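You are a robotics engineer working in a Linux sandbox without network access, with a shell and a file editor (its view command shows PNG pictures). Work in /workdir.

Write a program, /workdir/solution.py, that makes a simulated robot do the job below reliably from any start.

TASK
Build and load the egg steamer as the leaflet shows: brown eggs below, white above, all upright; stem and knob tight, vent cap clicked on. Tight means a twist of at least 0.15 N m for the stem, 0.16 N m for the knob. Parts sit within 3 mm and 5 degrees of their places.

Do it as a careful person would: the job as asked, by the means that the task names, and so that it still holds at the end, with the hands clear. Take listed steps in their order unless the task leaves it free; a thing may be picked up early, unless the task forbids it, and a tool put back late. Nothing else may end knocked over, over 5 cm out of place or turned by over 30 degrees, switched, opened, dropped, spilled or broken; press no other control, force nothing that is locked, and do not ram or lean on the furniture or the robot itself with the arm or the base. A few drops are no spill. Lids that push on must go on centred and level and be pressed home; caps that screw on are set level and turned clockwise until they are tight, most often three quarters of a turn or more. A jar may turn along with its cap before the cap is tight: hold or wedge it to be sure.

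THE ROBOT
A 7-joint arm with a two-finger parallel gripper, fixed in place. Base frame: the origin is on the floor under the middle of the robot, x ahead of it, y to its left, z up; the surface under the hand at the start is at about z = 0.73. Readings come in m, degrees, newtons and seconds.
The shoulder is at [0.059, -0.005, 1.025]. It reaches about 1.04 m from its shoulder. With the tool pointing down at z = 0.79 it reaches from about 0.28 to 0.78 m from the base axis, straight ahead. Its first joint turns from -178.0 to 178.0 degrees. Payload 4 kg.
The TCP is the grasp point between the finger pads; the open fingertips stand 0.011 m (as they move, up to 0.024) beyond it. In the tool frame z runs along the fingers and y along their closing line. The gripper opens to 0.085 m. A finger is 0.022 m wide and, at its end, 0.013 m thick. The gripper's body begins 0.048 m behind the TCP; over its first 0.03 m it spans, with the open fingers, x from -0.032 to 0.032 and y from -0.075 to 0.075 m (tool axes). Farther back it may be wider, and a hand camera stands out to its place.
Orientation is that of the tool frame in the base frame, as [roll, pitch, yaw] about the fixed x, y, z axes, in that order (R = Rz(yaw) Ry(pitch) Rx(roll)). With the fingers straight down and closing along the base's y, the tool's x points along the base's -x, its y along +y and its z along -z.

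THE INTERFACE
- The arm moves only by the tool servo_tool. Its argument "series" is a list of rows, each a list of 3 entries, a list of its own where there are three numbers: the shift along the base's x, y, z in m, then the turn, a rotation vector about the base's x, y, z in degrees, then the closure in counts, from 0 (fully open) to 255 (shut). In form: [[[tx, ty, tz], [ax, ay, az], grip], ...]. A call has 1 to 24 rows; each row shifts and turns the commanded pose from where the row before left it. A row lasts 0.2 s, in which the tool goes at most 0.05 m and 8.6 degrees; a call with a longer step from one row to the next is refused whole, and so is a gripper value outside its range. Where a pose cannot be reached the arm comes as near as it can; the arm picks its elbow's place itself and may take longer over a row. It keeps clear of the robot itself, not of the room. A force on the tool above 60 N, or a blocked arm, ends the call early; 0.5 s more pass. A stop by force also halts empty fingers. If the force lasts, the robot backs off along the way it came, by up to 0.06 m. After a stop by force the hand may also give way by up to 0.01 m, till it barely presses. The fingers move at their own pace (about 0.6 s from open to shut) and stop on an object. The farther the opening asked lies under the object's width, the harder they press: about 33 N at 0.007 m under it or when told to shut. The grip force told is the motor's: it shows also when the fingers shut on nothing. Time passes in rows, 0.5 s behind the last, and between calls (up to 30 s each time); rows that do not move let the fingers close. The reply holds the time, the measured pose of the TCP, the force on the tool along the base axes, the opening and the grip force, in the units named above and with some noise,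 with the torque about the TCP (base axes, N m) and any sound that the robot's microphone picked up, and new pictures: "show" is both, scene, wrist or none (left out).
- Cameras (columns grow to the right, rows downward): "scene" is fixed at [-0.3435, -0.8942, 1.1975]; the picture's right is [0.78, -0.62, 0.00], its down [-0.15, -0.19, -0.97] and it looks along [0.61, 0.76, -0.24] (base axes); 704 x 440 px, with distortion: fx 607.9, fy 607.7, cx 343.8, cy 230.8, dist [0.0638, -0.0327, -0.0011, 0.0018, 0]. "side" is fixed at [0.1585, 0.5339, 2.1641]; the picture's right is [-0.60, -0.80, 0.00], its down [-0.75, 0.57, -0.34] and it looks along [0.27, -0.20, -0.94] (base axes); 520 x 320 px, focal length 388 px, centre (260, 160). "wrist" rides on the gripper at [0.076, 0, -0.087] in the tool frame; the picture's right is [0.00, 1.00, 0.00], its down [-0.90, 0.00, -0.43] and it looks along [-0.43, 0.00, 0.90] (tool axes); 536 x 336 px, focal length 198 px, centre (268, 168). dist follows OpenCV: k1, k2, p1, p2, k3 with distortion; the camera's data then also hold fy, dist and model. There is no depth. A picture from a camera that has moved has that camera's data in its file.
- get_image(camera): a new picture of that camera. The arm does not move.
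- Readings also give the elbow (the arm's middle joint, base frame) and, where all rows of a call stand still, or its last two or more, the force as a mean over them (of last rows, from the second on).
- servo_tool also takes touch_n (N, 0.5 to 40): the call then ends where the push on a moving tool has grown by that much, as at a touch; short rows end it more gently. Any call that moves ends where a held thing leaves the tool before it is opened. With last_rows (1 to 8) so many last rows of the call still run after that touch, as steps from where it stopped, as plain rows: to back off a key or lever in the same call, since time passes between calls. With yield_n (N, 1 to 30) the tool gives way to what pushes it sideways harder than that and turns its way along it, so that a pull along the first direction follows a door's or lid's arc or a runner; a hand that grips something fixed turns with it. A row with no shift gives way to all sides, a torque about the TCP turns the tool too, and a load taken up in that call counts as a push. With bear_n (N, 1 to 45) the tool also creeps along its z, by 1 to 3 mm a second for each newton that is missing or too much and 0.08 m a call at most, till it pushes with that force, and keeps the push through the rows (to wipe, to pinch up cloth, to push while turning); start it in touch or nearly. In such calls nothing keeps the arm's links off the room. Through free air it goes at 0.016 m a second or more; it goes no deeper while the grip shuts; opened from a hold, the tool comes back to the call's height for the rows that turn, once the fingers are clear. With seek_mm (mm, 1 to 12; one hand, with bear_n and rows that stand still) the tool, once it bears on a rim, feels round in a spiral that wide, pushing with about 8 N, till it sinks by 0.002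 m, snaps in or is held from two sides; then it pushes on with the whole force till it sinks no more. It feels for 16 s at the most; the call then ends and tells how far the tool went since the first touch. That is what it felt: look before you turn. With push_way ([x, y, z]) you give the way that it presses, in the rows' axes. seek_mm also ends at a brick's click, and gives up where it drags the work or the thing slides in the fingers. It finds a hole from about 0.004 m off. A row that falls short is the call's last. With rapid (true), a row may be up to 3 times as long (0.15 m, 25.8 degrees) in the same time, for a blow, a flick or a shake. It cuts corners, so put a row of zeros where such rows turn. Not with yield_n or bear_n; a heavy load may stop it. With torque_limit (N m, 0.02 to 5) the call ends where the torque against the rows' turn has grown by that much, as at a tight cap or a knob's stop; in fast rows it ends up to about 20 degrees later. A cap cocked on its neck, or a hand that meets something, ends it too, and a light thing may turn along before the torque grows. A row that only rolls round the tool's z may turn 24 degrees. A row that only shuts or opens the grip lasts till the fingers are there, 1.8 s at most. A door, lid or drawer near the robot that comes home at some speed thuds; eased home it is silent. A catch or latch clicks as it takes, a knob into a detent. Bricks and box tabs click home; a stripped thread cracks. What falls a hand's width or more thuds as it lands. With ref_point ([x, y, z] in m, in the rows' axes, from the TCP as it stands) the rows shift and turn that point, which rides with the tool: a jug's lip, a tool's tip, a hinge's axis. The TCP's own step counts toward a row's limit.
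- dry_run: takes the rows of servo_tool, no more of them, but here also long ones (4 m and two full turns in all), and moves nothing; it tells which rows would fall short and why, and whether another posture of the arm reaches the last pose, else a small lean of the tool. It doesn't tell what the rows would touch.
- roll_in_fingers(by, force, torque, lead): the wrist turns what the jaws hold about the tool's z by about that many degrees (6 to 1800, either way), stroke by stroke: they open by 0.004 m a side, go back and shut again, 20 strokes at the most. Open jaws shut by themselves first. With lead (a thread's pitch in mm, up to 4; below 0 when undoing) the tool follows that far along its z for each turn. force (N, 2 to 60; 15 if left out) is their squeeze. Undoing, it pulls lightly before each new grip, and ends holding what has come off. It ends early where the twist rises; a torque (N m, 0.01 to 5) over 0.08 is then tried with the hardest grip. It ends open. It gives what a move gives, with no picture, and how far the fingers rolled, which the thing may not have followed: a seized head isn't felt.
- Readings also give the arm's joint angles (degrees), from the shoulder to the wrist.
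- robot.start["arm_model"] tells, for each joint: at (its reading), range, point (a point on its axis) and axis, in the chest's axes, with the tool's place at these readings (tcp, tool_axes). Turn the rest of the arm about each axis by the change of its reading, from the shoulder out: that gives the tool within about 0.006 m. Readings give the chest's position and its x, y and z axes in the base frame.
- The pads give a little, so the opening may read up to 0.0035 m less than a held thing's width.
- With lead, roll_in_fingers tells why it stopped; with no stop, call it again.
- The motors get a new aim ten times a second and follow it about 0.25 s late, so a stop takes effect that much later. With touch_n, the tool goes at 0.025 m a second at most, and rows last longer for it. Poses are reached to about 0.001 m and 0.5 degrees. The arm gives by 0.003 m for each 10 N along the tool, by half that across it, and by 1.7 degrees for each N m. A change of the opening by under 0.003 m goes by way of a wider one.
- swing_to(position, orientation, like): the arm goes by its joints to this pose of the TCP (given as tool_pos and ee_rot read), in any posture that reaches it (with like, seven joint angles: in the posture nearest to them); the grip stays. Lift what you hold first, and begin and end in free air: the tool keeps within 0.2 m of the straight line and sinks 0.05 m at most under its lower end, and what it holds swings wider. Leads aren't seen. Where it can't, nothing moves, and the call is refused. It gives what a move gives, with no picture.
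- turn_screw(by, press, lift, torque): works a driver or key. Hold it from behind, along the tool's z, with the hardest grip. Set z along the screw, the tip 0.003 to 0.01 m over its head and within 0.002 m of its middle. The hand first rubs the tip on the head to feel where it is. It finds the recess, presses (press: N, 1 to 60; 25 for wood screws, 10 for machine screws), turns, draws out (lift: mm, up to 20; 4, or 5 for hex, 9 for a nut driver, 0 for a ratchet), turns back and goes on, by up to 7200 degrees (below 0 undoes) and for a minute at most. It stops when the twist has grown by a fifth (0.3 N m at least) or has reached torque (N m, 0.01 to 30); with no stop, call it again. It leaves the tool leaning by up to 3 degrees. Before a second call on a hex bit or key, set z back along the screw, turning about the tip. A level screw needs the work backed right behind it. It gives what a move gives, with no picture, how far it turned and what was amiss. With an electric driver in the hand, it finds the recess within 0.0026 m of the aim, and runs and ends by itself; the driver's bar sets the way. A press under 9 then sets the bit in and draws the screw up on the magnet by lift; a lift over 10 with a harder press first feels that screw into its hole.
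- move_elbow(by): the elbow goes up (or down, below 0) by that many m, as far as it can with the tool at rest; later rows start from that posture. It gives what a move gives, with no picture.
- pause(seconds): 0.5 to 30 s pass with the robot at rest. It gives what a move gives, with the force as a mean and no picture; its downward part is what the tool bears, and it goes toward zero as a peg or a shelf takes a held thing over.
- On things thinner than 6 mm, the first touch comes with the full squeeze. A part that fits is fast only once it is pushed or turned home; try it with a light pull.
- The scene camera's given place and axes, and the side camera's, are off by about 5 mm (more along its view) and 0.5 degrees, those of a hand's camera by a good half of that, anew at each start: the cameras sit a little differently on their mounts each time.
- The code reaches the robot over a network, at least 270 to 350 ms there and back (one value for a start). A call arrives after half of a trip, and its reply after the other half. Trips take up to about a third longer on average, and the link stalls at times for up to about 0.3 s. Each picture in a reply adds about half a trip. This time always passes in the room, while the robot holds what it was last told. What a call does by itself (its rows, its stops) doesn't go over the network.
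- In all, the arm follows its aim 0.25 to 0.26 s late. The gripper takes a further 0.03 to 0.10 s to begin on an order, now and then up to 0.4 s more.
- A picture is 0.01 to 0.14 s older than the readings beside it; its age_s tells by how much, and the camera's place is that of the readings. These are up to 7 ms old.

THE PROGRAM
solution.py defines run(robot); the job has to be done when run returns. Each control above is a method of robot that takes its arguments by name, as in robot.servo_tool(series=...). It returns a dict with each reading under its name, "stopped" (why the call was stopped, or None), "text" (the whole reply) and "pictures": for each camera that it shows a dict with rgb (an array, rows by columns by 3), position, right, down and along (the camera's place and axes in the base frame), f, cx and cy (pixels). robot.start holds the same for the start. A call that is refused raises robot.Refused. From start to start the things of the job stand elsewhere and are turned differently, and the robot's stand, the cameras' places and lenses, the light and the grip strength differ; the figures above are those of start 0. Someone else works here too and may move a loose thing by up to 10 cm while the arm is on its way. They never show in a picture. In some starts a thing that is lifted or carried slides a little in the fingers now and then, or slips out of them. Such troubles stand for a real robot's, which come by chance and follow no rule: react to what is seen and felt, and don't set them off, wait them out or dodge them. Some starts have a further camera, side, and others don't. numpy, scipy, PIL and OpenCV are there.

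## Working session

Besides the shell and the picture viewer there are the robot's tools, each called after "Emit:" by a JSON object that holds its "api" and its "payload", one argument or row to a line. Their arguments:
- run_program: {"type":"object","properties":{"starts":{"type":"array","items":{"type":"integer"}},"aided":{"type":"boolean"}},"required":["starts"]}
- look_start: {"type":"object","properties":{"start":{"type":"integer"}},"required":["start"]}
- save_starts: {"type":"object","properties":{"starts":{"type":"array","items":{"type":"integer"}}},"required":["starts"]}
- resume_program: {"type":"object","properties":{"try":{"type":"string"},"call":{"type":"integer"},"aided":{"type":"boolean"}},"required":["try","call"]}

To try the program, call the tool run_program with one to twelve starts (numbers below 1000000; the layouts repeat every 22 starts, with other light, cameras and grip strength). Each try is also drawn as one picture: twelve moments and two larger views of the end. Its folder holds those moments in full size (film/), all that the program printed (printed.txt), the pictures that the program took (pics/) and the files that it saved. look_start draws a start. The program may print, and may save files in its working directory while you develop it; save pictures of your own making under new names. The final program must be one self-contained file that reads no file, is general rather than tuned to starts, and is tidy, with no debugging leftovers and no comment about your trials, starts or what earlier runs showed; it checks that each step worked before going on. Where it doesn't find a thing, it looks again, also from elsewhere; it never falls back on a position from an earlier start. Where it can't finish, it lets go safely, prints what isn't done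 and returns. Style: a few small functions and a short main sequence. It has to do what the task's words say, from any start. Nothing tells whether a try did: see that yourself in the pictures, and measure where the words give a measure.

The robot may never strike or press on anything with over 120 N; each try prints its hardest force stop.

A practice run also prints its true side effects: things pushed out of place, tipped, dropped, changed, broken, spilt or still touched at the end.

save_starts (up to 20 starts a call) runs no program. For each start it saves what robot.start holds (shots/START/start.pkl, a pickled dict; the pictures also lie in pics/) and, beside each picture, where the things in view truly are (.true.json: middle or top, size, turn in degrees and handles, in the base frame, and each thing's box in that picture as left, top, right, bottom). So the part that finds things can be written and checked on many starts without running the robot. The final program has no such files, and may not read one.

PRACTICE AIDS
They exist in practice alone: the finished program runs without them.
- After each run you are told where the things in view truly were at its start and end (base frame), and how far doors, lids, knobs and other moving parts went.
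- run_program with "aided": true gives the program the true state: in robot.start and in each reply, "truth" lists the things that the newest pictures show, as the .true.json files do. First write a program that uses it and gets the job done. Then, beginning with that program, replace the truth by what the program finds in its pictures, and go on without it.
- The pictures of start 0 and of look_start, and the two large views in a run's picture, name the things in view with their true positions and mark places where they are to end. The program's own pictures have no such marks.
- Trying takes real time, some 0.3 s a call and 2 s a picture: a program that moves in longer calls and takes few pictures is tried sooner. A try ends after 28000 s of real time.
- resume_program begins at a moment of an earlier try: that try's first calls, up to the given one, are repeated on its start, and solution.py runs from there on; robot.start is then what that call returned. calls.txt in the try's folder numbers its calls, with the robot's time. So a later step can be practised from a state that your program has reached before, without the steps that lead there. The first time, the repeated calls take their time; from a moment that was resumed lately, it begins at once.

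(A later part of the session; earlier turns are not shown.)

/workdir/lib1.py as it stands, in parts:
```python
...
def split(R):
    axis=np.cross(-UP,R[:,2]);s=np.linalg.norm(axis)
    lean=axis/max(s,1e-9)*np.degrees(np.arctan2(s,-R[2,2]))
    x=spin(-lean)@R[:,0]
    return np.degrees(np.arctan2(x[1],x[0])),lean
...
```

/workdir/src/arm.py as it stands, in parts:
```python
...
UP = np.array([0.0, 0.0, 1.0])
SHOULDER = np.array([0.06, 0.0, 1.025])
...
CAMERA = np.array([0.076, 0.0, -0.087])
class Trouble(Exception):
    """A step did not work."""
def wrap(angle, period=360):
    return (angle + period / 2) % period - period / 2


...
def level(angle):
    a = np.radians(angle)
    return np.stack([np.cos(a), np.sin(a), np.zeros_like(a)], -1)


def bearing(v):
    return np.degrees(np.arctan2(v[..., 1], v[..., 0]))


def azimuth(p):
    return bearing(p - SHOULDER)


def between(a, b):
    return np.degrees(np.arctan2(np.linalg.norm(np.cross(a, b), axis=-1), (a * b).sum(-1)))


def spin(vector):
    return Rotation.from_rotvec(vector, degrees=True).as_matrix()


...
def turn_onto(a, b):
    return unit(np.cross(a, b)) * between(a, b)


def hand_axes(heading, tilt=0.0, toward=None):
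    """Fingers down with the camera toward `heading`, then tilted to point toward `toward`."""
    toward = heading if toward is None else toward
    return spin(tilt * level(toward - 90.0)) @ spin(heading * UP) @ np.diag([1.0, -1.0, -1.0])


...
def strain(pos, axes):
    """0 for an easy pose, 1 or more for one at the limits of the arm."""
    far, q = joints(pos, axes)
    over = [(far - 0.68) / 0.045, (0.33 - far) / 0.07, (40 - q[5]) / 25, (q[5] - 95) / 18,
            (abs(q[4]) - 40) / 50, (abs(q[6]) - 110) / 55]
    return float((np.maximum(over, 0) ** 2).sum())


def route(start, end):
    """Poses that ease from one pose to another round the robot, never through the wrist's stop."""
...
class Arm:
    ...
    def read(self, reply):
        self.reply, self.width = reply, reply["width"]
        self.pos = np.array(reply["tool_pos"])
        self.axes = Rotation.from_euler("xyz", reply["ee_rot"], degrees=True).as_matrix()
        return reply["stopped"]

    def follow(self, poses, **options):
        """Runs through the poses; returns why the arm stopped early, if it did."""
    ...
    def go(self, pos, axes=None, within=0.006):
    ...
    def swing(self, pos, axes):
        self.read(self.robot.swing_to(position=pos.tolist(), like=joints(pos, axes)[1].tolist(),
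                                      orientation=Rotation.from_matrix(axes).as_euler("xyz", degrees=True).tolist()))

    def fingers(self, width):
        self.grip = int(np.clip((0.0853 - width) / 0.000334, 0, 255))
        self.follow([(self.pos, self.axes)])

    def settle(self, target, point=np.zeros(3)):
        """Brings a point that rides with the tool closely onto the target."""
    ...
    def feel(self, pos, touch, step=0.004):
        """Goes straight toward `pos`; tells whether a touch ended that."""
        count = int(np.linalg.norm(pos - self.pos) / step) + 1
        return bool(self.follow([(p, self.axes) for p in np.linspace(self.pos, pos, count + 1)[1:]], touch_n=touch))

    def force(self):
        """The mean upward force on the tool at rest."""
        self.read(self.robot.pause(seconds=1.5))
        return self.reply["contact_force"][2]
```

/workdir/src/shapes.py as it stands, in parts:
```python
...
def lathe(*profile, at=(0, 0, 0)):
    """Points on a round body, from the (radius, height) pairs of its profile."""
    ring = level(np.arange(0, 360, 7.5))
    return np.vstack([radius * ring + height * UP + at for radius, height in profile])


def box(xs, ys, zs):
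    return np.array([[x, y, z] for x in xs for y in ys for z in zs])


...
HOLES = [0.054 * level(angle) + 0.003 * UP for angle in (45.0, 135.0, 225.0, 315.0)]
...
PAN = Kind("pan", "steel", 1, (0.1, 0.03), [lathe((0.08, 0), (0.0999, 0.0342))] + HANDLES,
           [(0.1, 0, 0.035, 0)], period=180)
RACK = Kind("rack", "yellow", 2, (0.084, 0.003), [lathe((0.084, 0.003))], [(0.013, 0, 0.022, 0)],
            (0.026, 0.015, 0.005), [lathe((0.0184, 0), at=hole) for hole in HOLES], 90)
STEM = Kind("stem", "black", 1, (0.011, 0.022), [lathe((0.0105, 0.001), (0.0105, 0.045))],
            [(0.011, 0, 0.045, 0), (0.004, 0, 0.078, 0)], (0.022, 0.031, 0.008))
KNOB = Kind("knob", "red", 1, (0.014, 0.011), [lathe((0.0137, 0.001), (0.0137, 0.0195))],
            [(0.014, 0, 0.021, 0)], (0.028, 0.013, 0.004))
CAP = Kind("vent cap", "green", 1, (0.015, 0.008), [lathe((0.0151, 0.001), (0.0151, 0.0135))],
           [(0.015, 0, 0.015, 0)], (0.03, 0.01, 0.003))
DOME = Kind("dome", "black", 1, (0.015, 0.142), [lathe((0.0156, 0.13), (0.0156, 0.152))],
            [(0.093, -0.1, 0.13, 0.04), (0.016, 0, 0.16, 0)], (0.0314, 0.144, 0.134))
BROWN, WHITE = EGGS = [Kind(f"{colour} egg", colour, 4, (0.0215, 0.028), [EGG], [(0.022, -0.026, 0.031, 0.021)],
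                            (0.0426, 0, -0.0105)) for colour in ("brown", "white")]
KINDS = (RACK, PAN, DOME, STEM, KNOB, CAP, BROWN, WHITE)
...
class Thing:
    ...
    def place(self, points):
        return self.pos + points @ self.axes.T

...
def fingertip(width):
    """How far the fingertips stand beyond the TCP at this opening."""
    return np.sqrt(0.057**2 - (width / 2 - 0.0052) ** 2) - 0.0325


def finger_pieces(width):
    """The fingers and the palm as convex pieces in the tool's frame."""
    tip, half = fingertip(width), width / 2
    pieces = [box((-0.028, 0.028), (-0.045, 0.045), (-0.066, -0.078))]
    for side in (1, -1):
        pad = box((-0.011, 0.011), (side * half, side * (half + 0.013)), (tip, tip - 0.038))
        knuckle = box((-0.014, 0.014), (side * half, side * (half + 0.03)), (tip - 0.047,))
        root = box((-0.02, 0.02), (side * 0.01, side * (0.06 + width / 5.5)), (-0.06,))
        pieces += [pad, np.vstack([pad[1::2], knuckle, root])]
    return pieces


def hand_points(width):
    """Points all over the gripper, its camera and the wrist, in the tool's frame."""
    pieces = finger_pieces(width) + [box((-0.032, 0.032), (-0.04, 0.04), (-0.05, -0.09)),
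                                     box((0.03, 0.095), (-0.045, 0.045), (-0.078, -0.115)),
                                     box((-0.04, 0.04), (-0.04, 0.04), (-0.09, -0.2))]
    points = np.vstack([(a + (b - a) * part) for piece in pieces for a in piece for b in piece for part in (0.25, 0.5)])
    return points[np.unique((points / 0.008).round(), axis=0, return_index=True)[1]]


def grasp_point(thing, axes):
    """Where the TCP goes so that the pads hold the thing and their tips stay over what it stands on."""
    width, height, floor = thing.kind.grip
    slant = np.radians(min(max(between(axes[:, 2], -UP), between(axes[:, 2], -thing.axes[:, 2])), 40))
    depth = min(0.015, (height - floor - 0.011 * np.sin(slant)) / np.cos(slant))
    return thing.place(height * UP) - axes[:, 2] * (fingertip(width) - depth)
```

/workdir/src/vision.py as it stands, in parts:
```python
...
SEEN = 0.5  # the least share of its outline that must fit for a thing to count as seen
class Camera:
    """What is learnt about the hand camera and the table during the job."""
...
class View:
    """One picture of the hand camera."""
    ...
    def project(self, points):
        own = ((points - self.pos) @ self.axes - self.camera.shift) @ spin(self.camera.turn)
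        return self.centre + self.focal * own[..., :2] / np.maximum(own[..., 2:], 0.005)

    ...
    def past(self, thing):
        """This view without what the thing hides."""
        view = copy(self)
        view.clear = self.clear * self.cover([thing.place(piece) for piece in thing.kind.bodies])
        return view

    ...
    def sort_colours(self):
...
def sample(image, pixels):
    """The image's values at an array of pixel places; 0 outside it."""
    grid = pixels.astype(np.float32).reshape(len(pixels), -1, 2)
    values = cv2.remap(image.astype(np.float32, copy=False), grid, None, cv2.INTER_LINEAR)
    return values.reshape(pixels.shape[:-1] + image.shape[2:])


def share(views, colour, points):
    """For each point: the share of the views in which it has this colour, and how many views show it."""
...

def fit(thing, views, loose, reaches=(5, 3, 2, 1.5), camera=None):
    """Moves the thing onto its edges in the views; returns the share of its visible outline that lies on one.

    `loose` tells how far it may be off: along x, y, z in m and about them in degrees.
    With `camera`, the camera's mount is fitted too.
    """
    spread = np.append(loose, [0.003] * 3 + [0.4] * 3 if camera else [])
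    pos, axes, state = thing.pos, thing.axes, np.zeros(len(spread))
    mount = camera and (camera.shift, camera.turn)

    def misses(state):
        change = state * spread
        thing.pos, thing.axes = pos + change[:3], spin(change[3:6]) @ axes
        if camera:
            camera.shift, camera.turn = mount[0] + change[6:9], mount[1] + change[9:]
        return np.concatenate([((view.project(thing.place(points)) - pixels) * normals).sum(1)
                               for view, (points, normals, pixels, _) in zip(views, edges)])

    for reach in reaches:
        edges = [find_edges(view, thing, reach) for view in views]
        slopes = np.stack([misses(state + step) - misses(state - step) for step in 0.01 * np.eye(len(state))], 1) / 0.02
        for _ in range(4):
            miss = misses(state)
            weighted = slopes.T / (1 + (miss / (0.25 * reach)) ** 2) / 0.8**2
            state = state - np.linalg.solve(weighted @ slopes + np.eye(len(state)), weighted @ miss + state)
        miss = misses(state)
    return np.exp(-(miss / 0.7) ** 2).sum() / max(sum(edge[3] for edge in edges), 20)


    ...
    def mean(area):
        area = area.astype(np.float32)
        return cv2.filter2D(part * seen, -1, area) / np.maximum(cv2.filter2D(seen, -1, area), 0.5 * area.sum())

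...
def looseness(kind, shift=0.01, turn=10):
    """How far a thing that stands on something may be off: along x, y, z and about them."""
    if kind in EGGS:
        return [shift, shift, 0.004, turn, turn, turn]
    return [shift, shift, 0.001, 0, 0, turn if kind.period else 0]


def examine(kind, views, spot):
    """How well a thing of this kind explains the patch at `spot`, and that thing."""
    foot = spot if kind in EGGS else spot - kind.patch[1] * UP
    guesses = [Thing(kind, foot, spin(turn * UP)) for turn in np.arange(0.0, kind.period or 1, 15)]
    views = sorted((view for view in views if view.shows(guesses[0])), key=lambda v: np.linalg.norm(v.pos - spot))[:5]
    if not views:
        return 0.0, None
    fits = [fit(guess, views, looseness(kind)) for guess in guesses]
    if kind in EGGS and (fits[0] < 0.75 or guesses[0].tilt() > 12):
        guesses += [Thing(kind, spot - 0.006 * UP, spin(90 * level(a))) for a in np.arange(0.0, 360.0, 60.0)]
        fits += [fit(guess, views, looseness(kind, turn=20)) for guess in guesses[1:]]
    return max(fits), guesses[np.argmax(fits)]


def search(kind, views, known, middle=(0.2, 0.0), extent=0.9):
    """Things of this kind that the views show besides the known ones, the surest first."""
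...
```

View /workdir/v/a.png

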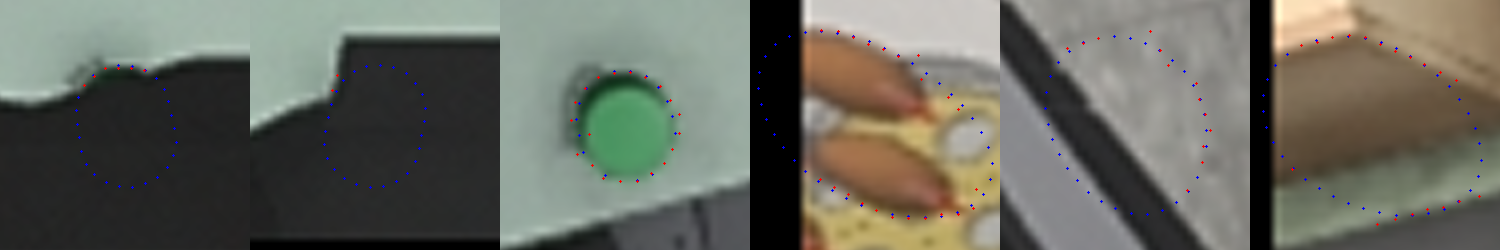

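```bash
cd /workdir && python3 - <<'E'
s=open('src/shapes.py').read()
s=s.replace("box((-0.028, 0.028), (-0.045, 0.045), (-0.066, -0.078))","box((-0.032, 0.032), (-0.045, 0.045), (-0.057, -0.078))")
s=s.replace("""finger_pieces(width) + [box((-0.032, 0.032), (-0.04, 0.04), (-0.05, -0.09)),
                                     box((0.03,""","""finger_pieces(width) + [box((0.03,""")
open('src/shapes.py','w').write(s)
s=open('src/vision.py').read()
s=s.replace("    if not views:\n        return 0.0, None","    if len(views) < 2 or np.hypot(*spot[:2]) > 1.05:\n        return 0.0, None")
open('src/vision.py','w').write(s)
s=open('src/arm.py').read()
s=s.replace('''        self.read(self.robot.pause(seconds=1.5))
        return self.reply["contact_force"][2]''','''        self.follow([(self.pos, self.axes)] * 8)
        return self.reply["mean force"][2]''')
open('src/arm.py','w').write(s)
E
cat > src/job.py <<'E'


# ---------------------------------------------------------------- moving things

CEILING = 0.185   # over the table: nothing that stands on it reaches this high
LIFT = 0.06       # the upright part of every approach
SPARE = 0.016     # how much wider than a thing the fingers open


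def limit(cost):
    """Leaves small costs as they are and makes those over 1 prohibitive."""
    return cost + 100 * max(cost - 1, 0)


class Cell:
    """The arm, what it holds and what is known of the table."""

    def __init__(self, robot):
        self.arm, self.camera = Arm(robot), Camera()
        self.things, self.overview, self.ceiling = [], [], CEILING
        self.held = self.in_hand = self.source = None

    def loose(self, kind):
        return [thing for thing in self.things if thing.kind is kind and not thing.built]

    def others(self, thing):
        return [other for other in self.things if other is not thing and other is not self.held]

    def carried(self):
        """The held thing where the hand now has it."""
        if self.arm.reply["finger_force"] < 3:
            raise Trouble(f"the {self.held.kind.name} has left the fingers")
        self.held.pos, self.held.axes = self.arm.pos + self.arm.axes @ self.in_hand.pos, self.arm.axes @ self.in_hand.axes
        return self.held

    def picture(self):
        arm = self.arm
        picture = arm.robot.get_image(camera="wrist")["pictures"]["wrist"]
        return View(picture, self.camera, [arm.pos + piece @ arm.axes.T for piece in finger_pieces(arm.width)])

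    # ---- free travel

    def cruise(self):
        """The height of the TCP at which hand and load clear everything."""
        hang = self.held.kind.grip[1] + 0.04 if self.held else 0.025
        return self.camera.table + self.ceiling + hang

    def raised(self, pos, axes):
        """The place at cruising height behind the tool."""
        return pos + axes[:, 2] * min((self.cruise() - pos[2]) / axes[2, 2], 0)

    def travel(self, pos, axes):
        """Up, across and down along the tool's axis to a pose in free air."""
        arm = self.arm
        stops = [(arm.pos, arm.axes), (self.raised(arm.pos, arm.axes), arm.axes), (self.raised(pos, axes), axes), (pos, axes)]
        poses = [pose for start, end in zip(stops, stops[1:3]) for pose in route(start, end)]
        if arm.follow(poses):
            raise Trouble(f"the arm was stopped: {arm.reply['stopped']}")
        if abs(arm.reply["joint angles"][2]) > 40 or np.linalg.norm(arm.pos - stops[2][0]) > 0.03:
            arm.swing(*stops[2])
        arm.go(pos, axes)

    def look(self, target, heading=0.0, side=0.0, height=None):
        """A picture with the target to one side, the camera turned by `heading` from outward."""
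        height, poses = self.cruise() if height is None else height, []
        for tilt in range(0, 45, 10):
            axes = hand_axes(azimuth(target) + heading, tilt, azimuth(target))
            ray, pos = axes @ [-0.1, side, 1.0], target - axes @ CAMERA
            poses.append((pos + ray * (height - pos[2]) / ray[2], axes, tilt / 200))
        pos, axes, _ = min(poses, key=lambda pose: strain(*pose[:2]) + pose[2])
        self.travel(pos, axes)
        return self.picture().past(self.carried()) if self.held else self.picture()

    # ---- finding things

    def sweep(self, angles, radius, height, tilt):
        views = []
        for angle in angles:
            self.travel(radius * level(angle) + [*SHOULDER[:2], self.camera.table + height], hand_axes(angle, tilt))
            views.append(self.picture())
        return views

    def stock_up(self, views):
        """Adds the things that are still missing; tells whether all are known now."""
        for kind in KINDS:
            missing = kind.count - sum(thing.kind is kind for thing in self.things)
            if missing:
                self.things += search(kind, views, self.things)[:missing]
        return len(self.things) == sum(kind.count for kind in KINDS)

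    def hunt(self):
        """Looks over the work area, from one place after another, until every thing is known."""
        angles = [azimuth(thing.pos) for thing in self.things]
        angles, self.overview = np.linspace(min(angles) - 5, max(angles) + 5, 5), []
        for radius, height, tilt in ((0.5, 0.35, 25), (0.42, 0.26, 8), (0.64, 0.33, 25)):
            angles = angles[::-1]
            self.overview += self.sweep(angles, radius, height, tilt)
            if self.stock_up(self.overview):
                return
        missing = [kind.name for kind in KINDS if sum(thing.kind is kind for thing in self.things) < kind.count]
        raise Trouble("not found: " + ", ".join(missing))

    def survey(self):
        """Finds the table's colour and height, the camera's true mount and all the parts."""
        arm, camera, views = self.arm, self.camera, []
        arm.go(np.append(arm.pos[:2], max(arm.pos[2], 1.06)))
        for angle in np.arange(75.0, -76.0, -30.0):
            arm.swing(0.45 * level(angle) + [*SHOULDER[:2], 1.15], hand_axes(angle, 27))
            views.append(self.picture())
        racks = search(RACK, views, [])
        if not racks:
            raise Trouble("no rack in sight")
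        rack = min(racks[:2], key=lambda thing: np.hypot(*thing.pos[:2]))
        views += [self.look(rack.pos, *place) for place in ((-90, -0.4), (-90, 0.4), (0, 0), (90, -0.4), (90, 0.4))]
        if fit(rack, views, [0.01, 0.01, 0.01, 0, 0, 5], (8, 5, 3, 2, 1.5, 1.5), camera) < SEEN:
            raise Trouble("the camera could not be checked against a rack")
        around = [sample(view.rgb, view.project(rack.place(lathe((0.1, 0))))) for view in views[-5:]]
        camera.table, camera.table_colour = rack.pos[2], np.median(np.vstack(around), 0)
        for view in views:
            view.sort_colours()
        self.things = []
        self.stock_up(views)
        self.hunt()
        self.overview += views

    def update(self, thing, views, least=SEEN):
        """Fits the thing where it was or else finds it nearby; tells whether it was seen."""
        trial = copy(thing)
        if fit(trial, views, looseness(thing.kind)) < least:
            nearby = search(thing.kind, views, self.others(thing), thing.pos, 0.15)
            if not nearby:
                return False
            trial = nearby[0]
        thing.pos, thing.axes = trial.pos, trial.axes
        return True

    def locate(self, thing):
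        """Finds the thing anew from close by; returns the views."""
        sides = (0.9, -0.9) if self.held and self.held.kind in (RACK, DOME) else (0.4, -0.4)
        middle, views = thing.place(thing.kind.bodies[0].mean(0)), []
        height = max(self.cruise(), middle[2] + 0.12)
        for heading in (0, 70, -70):
            views += [self.look(middle, heading, side, height) for side in sides]
            if self.update(thing, views, SEEN - 0.1 if thing.kind is PAN else SEEN):
                return views
        raise Lost(thing)

    # ---- picking and placing

    def awkward(self, pos, axes, points, obstacles):
        """The cost of a low pose: the arm's strain on the way there and how near the hand comes to things."""
        hand = pos + points @ axes.T
        gap = min([thing.gap(hand).min() for thing in obstacles] + [1.0])
        reach = max(strain(p, axes) for p in (pos, pos + LIFT * UP, self.raised(pos + LIFT * UP, axes)))
        return limit(reach) + limit(max(0.016 - gap, 0) ** 2 / 0.012**2)

    def near(self, thing, pos):
        return [other for other in self.others(thing) if other.gap(pos) < 0.2 and (other.kind is not PAN or other.gap(pos) > 0.03
                or np.linalg.norm((pos - other.pos)[:2]) > 0.1)]

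    def plan_grasp(self, thing, views):
        """The way of the hand that suits the arm, the neighbours and whatever else is seen to stand there."""
        points, axis = hand_points(thing.kind.grip[0] + SPARE), thing.axes[:, 2]
        obstacles, plans = self.near(thing, thing.pos), []
        for heading in bearing(axis) + np.arange(0.0, 360.0, 10.0):
            for tilt in range(-40, 41, 10):
                axes = hand_axes(heading, tilt)
                pos = grasp_point(thing, axes)
                cost = (tilt / 60) ** 2 + (between(axes[:, 2], -axis) / 60) ** 2 + 10 * (axes[:, 1] @ axis) ** 2
                plans.append((cost + self.awkward(pos, axes, points, obstacles), pos, axes))
        plans = sorted(plans, key=lambda plan: plan[0])[:80]

        def clutter(pos, axes):
            low = pos + points @ axes.T
            flat, seen = share(self.overview + views, "flat", low[np.argsort(low[:, 2])[:200]])
            return 0.0 if thing.built else 5 * np.mean((seen > 0.9) & (flat * seen < 0.9))

        cost, _, axes = min(((cost + clutter(pos, axes), pos, axes) for cost, pos, axes in plans), key=lambda plan: plan[0])
        if cost > 40:
            raise Trouble(f"there is no room to take the {thing.kind.name}")
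        return axes

    def pick(self, thing, views):
        arm, kind = self.arm, thing.kind
        axes = self.plan_grasp(thing, views)
        arm.fingers(kind.grip[0] + SPARE)
        self.travel(grasp_point(thing, axes) + LIFT * UP, axes)
        view, before = self.picture(), thing.pos
        fit(thing, views + [view], looseness(kind, 0.003, 5))
        if fit(thing, [view], [0.003, 0.003, 0, 0, 0, 0]) < SEEN - 0.1 or np.linalg.norm(thing.pos - before) > 0.005:
            raise Trouble(f"the {kind.name} is not where it was")
        pos = grasp_point(thing, arm.axes)
        if arm.feel(pos + 0.003 * UP, 5):
            raise Trouble(f"the hand met something at the {kind.name}")
        arm.settle(pos)
        arm.fingers(kind.grip[0] - (0.0042 if kind in EGGS else 0.008))
        if arm.reply["finger_force"] < 5 or abs(arm.width - kind.grip[0]) > 0.004:
            raise Trouble(f"the fingers did not get the {kind.name}")
        self.held, self.source = thing, (arm.pos, arm.axes)
        self.in_hand = Thing(kind, (thing.pos - arm.pos) @ arm.axes, arm.axes.T @ thing.axes)
        self.centre_in_hand()
        arm.go(arm.pos + LIFT * UP)
        self.carried()

    def centre_in_hand(self):
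        self.in_hand.pos = self.in_hand.pos - self.in_hand.place(self.held.kind.grip[1] * UP) * [0, 1, 0]

    def check_hold(self, view):
        """Measures how the thing now sits between the fingers."""
        thing, arm = self.carried(), self.arm
        trial = copy(thing)
        quality = fit(trial, [view], [0.002, 0.0005, 0.002, 1, 3, 1], (12, 8, 5, 3, 2, 1.5), frame=arm.axes)
        if quality > SEEN:
            self.in_hand = Thing(thing.kind, (trial.pos - arm.pos) @ arm.axes, arm.axes.T @ trial.axes)
        return quality

    def upright(self, yaw, part=1.0):
        """Axes of the hand that stand the held thing upright, or a part of the way, and turn it to `yaw`."""
        thing = self.carried()
        lean = spin(part * turn_onto(thing.axes[:, 2], UP))
        return spin((yaw - bearing((lean @ thing.axes)[:, 0])) * UP) @ lean @ self.arm.axes

    def plan_place(self, seats, yaws, parts=(1.0,)):
        """The seat and the way of the hand that are best for setting the held thing down."""
        thing, plans = self.carried(), []
        points = hand_points(thing.kind.grip[0] + SPARE)
        for seat in seats:
            obstacles = self.near(thing, seat)
            for part in parts:
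                for yaw in yaws:
                    axes = self.upright(yaw, part)
                    tilt, left = between(axes[:, 2], -UP), (1 - part) * thing.tilt()
                    cost = (left > 0) + left / 20 + max(tilt - 43, 0)
                    plans.append((cost + self.awkward(seat - axes @ self.in_hand.pos, axes, points, obstacles), seat, axes, part))
        cost, *plan = min(plans, key=lambda plan: plan[0])
        if cost > 40:
            raise Trouble(f"there is no room to set the {thing.kind.name} down")
        return plan

    def release(self):
        arm = self.arm
        arm.fingers(self.carried().kind.grip[0] + SPARE)
        self.held = None

    def withdraw(self):
        self.arm.go(self.arm.pos + LIFT * UP, within=0.02)


class Lost(Trouble):
    def __init__(self, thing):
        super().__init__(f"the {thing.kind.name} is not to be seen")
        self.thing = thing


# ---------------------------------------------------------------- the steps of the leaflet

def fetch(cell, kind):
    """Takes a loose thing of this kind into the hand, unless one is there already."""
    if not cell.held:
        if not cell.loose(kind):
            cell.hunt()
        thing = min(cell.loose(kind), key=lambda thing: np.hypot(*thing.pos[:2]) - (thing.tilt() > 45))
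        cell.pick(thing, cell.locate(thing))
    return cell.held


def set_on(cell, kind, base, top, seat):
    """Lowers a thing over the post of `base`, whose top is at the height `top`, down to the height `seat`."""
    arm, thing = cell.arm, fetch(cell, kind)
    views = cell.locate(base)
    yaws = bearing(base.axes[:, 0]) + np.arange(0.0, 360.0, kind.period or 15)
    _, axes, _ = cell.plan_place([base.place(seat * UP)], yaws)
    cell.travel(base.place((top + 0.025) * UP) - axes @ cell.in_hand.pos, axes)
    view = cell.picture()
    cell.check_hold(view)
    fit(base, views + [view.past(cell.carried())], looseness(base.kind, 0.002, 1))
    yaw = bearing(cell.carried().axes[:, 0])
    axes = cell.upright(yaw + wrap(bearing(base.axes[:, 0]) - yaw, kind.period) if kind.period else yaw)
    arm.go(base.place((top + 0.006) * UP) - axes @ cell.in_hand.pos, axes)
    arm.settle(base.place((top + 0.003) * UP), cell.in_hand.pos)
    for _ in range(2):
        above = cell.carried().pos[2] - base.pos[2] - seat
        arm.feel(arm.pos - (above + 0.004) * UP, 4, 0.002)
        if cell.carried().pos[2] - base.pos[2] - seat < 0.003:
            cell.release()
            thing.built = True
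            return thing
        arm.follow([(arm.pos, arm.axes)] * 2, bear_n=8, seek_mm=4, push_way=[0, 0, -1])
    raise Trouble(f"the {kind.name} did not go down on its post")


def tighten(cell, thing, base):
    """Turns a part that sits on its thread until it is tight."""
    arm, start = cell.arm, cell.arm.axes
    axes = spin(turn_onto(start[:, 2], -UP)) @ start
    thing.pos, thing.axes = np.append(base.pos[:2], thing.pos[2]), np.eye(3)
    arm.go(grasp_point(thing, axes), axes)
    arm.settle(grasp_point(thing, axes))
    for _ in range(4):
        if arm.read(arm.robot.roll_in_fingers(by=720, force=15, torque=0.24, lead=1)):
            break
    arm.fingers(thing.kind.grip[0] + SPARE)
    cell.withdraw()


def seat_egg(cell, rack, holes):
    """Sets the held egg into one of the holes, as upright as the hand can; returns that hole."""
    arm, egg = cell.arm, cell.carried()
    seats = [rack.place(hole + 0.0138 * UP) for hole in holes]
    seat, axes, part = cell.plan_place(seats, np.arange(0.0, 360.0, 15.0), (1.0, 0.8, 0.6, 0.4) if egg.tilt() > 15 else (1.0,))
    hole = next(hole for hole, other in zip(holes, seats) if other is seat)
    cell.travel(seat + LIFT * UP - axes @ cell.in_hand.pos, axes)
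    view, before = cell.picture(), rack.pos
    cell.check_hold(view)
    if fit(rack, [view.past(cell.carried())], [0.003, 0.003, 0, 0, 0, 2]) < 0.3 or np.linalg.norm(rack.pos - before) > 0.004:
        raise Trouble("the steamer is not where it was")
    if part == 1.0:
        axes = cell.upright(bearing(cell.carried().axes[:, 0]))
    lean = axes @ cell.in_hand.axes[:, 2]
    seat = rack.place(hole + 0.0138 * UP) + 0.0046 * lean[2] * lean * [1, 1, 0]
    arm.go(seat + 0.02 * UP - axes @ cell.in_hand.pos, axes)
    arm.feel(seat + 0.005 * UP - arm.axes @ cell.in_hand.pos, 3, 0.002)
    arm.settle(seat + 0.003 * UP, cell.in_hand.pos)
    arm.feel(arm.pos - 0.006 * UP, 2, 0.0006)
    cell.release()
    egg.built = True
    cell.withdraw()
    return hole


def inspect(cell, rack, eggs):
    """Measures the eggs in the rack from all round; returns the views."""
    views = [cell.look(rack.pos, heading, side) for heading in (-60, 60) for side in (0.5, -0.5)]
    fit(rack, views, looseness(RACK, 0.003, 2))
    for egg in eggs:
        fit(egg, views, looseness(egg.kind, 0.003))
    return views


def load_eggs(cell, kind, rack):
    free, eggs = list(HOLES), []
    while free:
        eggs.append(attempt(cell, lambda: fetch(cell, kind)))
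        hole = attempt(cell, lambda: seat_egg(cell, rack, free))
        free = [other for other in free if other is not hole]
    inspect(cell, rack, eggs)


def press_cap(cell, cap):
    arm = cell.arm
    cell.withdraw()
    arm.fingers(0.0)
    axes = spin(turn_onto(arm.axes[:, 2], -UP)) @ arm.axes
    top = cap.place((0.015 + fingertip(0.0)) * UP)
    arm.go(top + 0.008 * UP, axes)
    arm.feel(top - 0.006 * UP, 3, 0.001)
    arm.follow([(arm.pos, arm.axes)] * 6, bear_n=22)
    cell.withdraw()


def recover(cell, trouble):
    """Gets the hand clear and the knowledge straight after a step has failed."""
    arm = cell.arm
    if cell.held and arm.reply["finger_force"] < 3:
        cell.held = None
    if not cell.held:
        arm.fingers(min(arm.width + 0.008, 0.085))
    if arm.pos[2] < cell.cruise() - 0.02:
        cell.withdraw()
    if isinstance(trouble, Lost) and not trouble.thing.built:
        cell.things.remove(trouble.thing)


def attempt(cell, step, tries=4):
    for left in range(tries - 1, -1, -1):
        try:
            return step()
        except Trouble as trouble:
            print(f"{trouble}; {'trying again' if left else 'giving up'}")
            if not left:
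                raise
            recover(cell, trouble)


def build(cell):
    attempt(cell, cell.survey, 2)
    pan = cell.loose(PAN)[0]
    pan.built = True
    lower = attempt(cell, lambda: set_on(cell, RACK, pan, 0.054, 0.02))
    cell.withdraw()
    tighten(cell, attempt(cell, lambda: set_on(cell, STEM, pan, 0.054, 0.046)), pan)
    inspect(cell, lower, [])
    load_eggs(cell, BROWN, lower)
    upper = attempt(cell, lambda: set_on(cell, RACK, pan, 0.12, 0.086))
    cell.withdraw()
    tighten(cell, attempt(cell, lambda: set_on(cell, KNOB, pan, 0.12, 0.112)), pan)
    inspect(cell, upper, [])
    load_eggs(cell, WHITE, upper)
    dome = attempt(cell, lambda: set_on(cell, DOME, pan, 0.135, 0.022))
    cell.ceiling += 0.025
    cell.withdraw()
    press_cap(cell, attempt(cell, lambda: set_on(cell, CAP, dome, 0.16, 0.1535)))


def run(robot):
    cell = Cell(robot)
    try:
        build(cell)
    except (Trouble, robot.Refused) as trouble:
        print("Not done:", trouble)
E
python3 - <<'E'
s=open('/workdir/src/vision.py').read()
s=s.replace("reaches=(5, 3, 2, 1.5), camera=None):","reaches=(5, 3, 2, 1.5), camera=None, frame=np.eye(3)):")
s=s.replace("along x, y, z in m and about them in degrees.","along the frame's x, y, z in m and about them in degrees.")
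s=s.replace("thing.pos, thing.axes = pos + change[:3], spin(change[3:6]) @ axes","thing.pos, thing.axes = pos + frame @ change[:3], spin(frame @ change[3:6]) @ axes")
open('/workdir/src/vision.py','w').write(s)
E
cat > src/debug.py <<'E'


# ======== development only
import pickle, traceback, time, functools
np.set_printoptions(precision=4, suppress=True, linewidth=220)
_LOG, _OUT, _CELL, _TAG = [], [], [], ['']
def _p(*a):
    c = _CELL[0]; _OUT.append('%6.1f ' % c.arm.reply['t'] + ' '.join(str(x) for x in a))
def _true(thing):
    names = {'rack': 'egg rack', 'pan': 'steamer pan', 'dome': 'steamer dome', 'brown egg': 'large egg', 'white egg': 'large egg'}
    T = [t for t in (_LOG[-1]['truth'] or []) if t['name'] == names.get(thing.kind.name, thing.kind.name)] if _LOG else []
    if not T: return ''
    t = min(T, key=lambda t: np.linalg.norm(np.array(t['centre']) - thing.pos))
    return 'TRUE %s yaw %s tilt %s' % (t['centre'], t['yaw'], t['tilt'])
def _d(t): return '%s %s tilt %.1f@%.0f yaw %.1f' % (t.kind.name, t.pos.round(4), t.tilt(), bearing(t.axes[:, 2]), bearing(t.axes[:, 0]))
class _Robot:
    def __init__(s, r): s.r, s.start, s.Refused, s.n = r, r.start, r.Refused, 0
    def __getattr__(s, name):
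        def call(**kw):
            out = getattr(s.r, name)(**kw); s.n += 1; c = _CELL[0]
            if name == 'get_image':
                p = out['pictures']['wrist']
                _LOG.append(dict(tag=_TAG[0], pictures={'wrist': {**p, 'rgb': cv2.imencode('.png', p['rgb'])[1]}}, truth=out.get('truth'), pose={k: v for k, v in c.arm.reply.items() if k not in ('pictures', 'truth')},
                                 things=[(t.kind.name, t.pos, t.axes, t.built, t is c.held) for t in c.things], in_hand=c.held and (c.held.kind.name, c.in_hand.pos, c.in_hand.axes), camera=dict(vars(c.camera))))
                _p('   pic', len(_LOG) - 1, _TAG[0])
            else:
                ex = [l for l in out['text'].split('\n') if l and l.split(':')[0] not in ('t', 'tool_pos', 'ee_rot', 'contact_force', 'moment', 'width', 'finger_force', 'joint angles', 'elbow', 'chest position', 'chest axes', "joints allow a turn about the tool's z of")]
                _p('     #%d' % s.n, name, len(kw.get('series', [])), {k: v for k, v in kw.items() if k not in ('series', 'position', 'orientation', 'like')} or '', out['tool_pos'], 'F', out['contact_force'], 'Mz', out['moment'][2], 'w', out['width'], out['finger_force'], 'q', np.round(out['joint angles']).astype(int).tolist(), ex or '')
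            return out
        return call
def _wrap(owner, name, after=None):
    f = getattr(owner, name) if isinstance(owner, type) else owner[name]
    @functools.wraps(f)
    def g(*a, **k):
        old = _TAG[0]
        if after is None: _TAG[0] = name; _p('>', name, *[x.kind.name if isinstance(x, Thing) else x.name for x in a if isinstance(x, (Thing, Kind))])
        try: r = f(*a, **k)
        finally: _TAG[0] = old
        if after: after(r, *a, **k)
        return r
    setattr(owner, name, g) if isinstance(owner, type) else owner.__setitem__(name, g)
for _n in ('survey', 'hunt', 'locate', 'pick'): _wrap(Cell, _n)
for _n in ('set_on', 'tighten', 'seat_egg', 'inspect', 'press_cap', 'recover'): _wrap(globals(), _n)
import sys
def _fit(q, thing, views, *a, **k):
    who = sys._getframe(2).f_code.co_name
    if who not in ('examine', '<listcomp>'): _p('  fit', who, len(views), 'q %.2f' % q, _d(thing), _true(thing))
_wrap(globals(), 'fit', _fit)
_wrap(Cell, 'carried', lambda r, c: sys._getframe(2).f_code.co_name == 'check_hold' and _p('  held', _d(r)))
_wrap(Cell, 'plan_grasp', lambda r, c, t, v: _p('  grasp heading %.0f tilt %.0f' % (wrap(bearing(r[:, 0]) - azimuth(t.pos)), between(r[:, 2], -UP))))
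_wrap(Cell, 'plan_place', lambda r, c, *a: _p('  place heading %.0f tilt %.0f' % (wrap(bearing(r[1][:, 0]) - azimuth(r[0])), between(r[1][:, 2], -UP)), r[2]))
_init = Cell.__init__
def _cell(s, robot): _CELL[:] = [s]; _init(s, robot)
Cell.__init__ = _cell
_print = print
def print(*a): _p('!!', *a); _print('%.0f' % _CELL[0].arm.reply['t'], *a)
_run = run
def run(robot):
    t0 = time.time()
    try: _run(_Robot(robot))
    except Exception: _p(traceback.format_exc()); _print(traceback.format_exc()[-700:])
    open('trace.txt', 'w').write('\n'.join(_OUT)); pickle.dump(_LOG, open('log.pkl', 'wb')); _print('wall %.0f' % (time.time() - t0))
E
cat > build.sh <<'E'
#!/bin/bash
# ./build.sh [final]
cd /workdir; cat src/arm.py src/shapes.py src/vision.py src/job.py > solution.py
[ "$1" = final ] || cat src/debug.py >> solution.py
python3 -c "import solution" && wc -l solution.py
E
chmod +x build.sh; ./build.sh
```

```text
926 solution.py
```

Emit:
{"api": "run_program", "payload": {
  "starts": [22],
  "aided": true
}}

```text
start 22: the program ran to its end; ended at 56 s after 27 calls; force stops 0; side effects: none; picture: runs/017_start22/film.png
truly, at the start (base frame, m): steamer pan middle [0.513, 0.086, 0.757], turned -91.0 degrees; egg rack middle [0.704, 0.484, 0.741], turned 83.0 degrees; egg rack middle [0.723, 0.237, 0.741], turned -92.0 degrees; large egg middle [0.471, 0.464, 0.765], turned -90.0 degrees; large egg middle [0.471, 0.401, 0.765], turned -90.0 degrees; large egg middle [0.471, 0.338, 0.765], turned -90.0 degrees; large egg middle [0.471, 0.275, 0.765], turned -90.0 degrees; large egg middle [0.493, 0.522, 0.758], turned -179.0 degrees; large egg middle [0.535, 0.401, 0.765], turned -90.0 degrees; large egg middle [0.409, 0.496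, 0.758], turned 82.0 degrees; large egg middle [0.535, 0.275, 0.765], turned -90.0 degrees; steamer dome middle [0.693, -0.197, 0.81], turned -113.0 degrees; stem middle [0.446, -0.108, 0.769], turned -54.0 degrees; knob middle [0.652, 0.037, 0.74], turned -69.0 degrees; vent cap middle [0.527, -0.177, 0.737], turned 175.0 degrees; egg holder middle [0.503, 0.37, 0.74], turned -90.0 degrees
truly, at the end (base frame, m): steamer pan middle [0.513, 0.086, 0.757], turned -91.0 degrees; egg rack middle [0.704, 0.484, 0.741], turned 83.0 degrees; egg rack middle [0.723, 0.237, 0.741], turned -92.0 degrees; large egg middle [0.471, 0.464, 0.765], turned -90.0 degrees; large egg middle [0.471, 0.401, 0.765], turned -90.0 degrees; large egg middle [0.471, 0.338, 0.765], turned -90.0 degrees; large egg middle [0.471, 0.275, 0.765], turned -90.0 degrees; large egg middle [0.493, 0.522, 0.758], turned -179.0 degrees; large egg middle [0.535, 0.401, 0.765], turned -90.0 degrees; large egg middle [0.409, 0.496, 0.758], turned 82.0 degrees; large egg middle [0.535, 0.275, 0.765], turned -90.0 degrees; steamer dome middle [0.693, -0.197, 0.81], turned -113.0 degrees; stem middle [0.446, -0.108, 0.769], turned -54.0 degrees; knob middle [0.652, 0.037, 0.74], turned -69.0 degrees; vent cap middle [0.527, -0.177, 0.737], turned 175.0 degrees
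27 no rack in sight; trying again
55 no rack in sight; giving up
55 Not done: no rack in sight
wall 63
```

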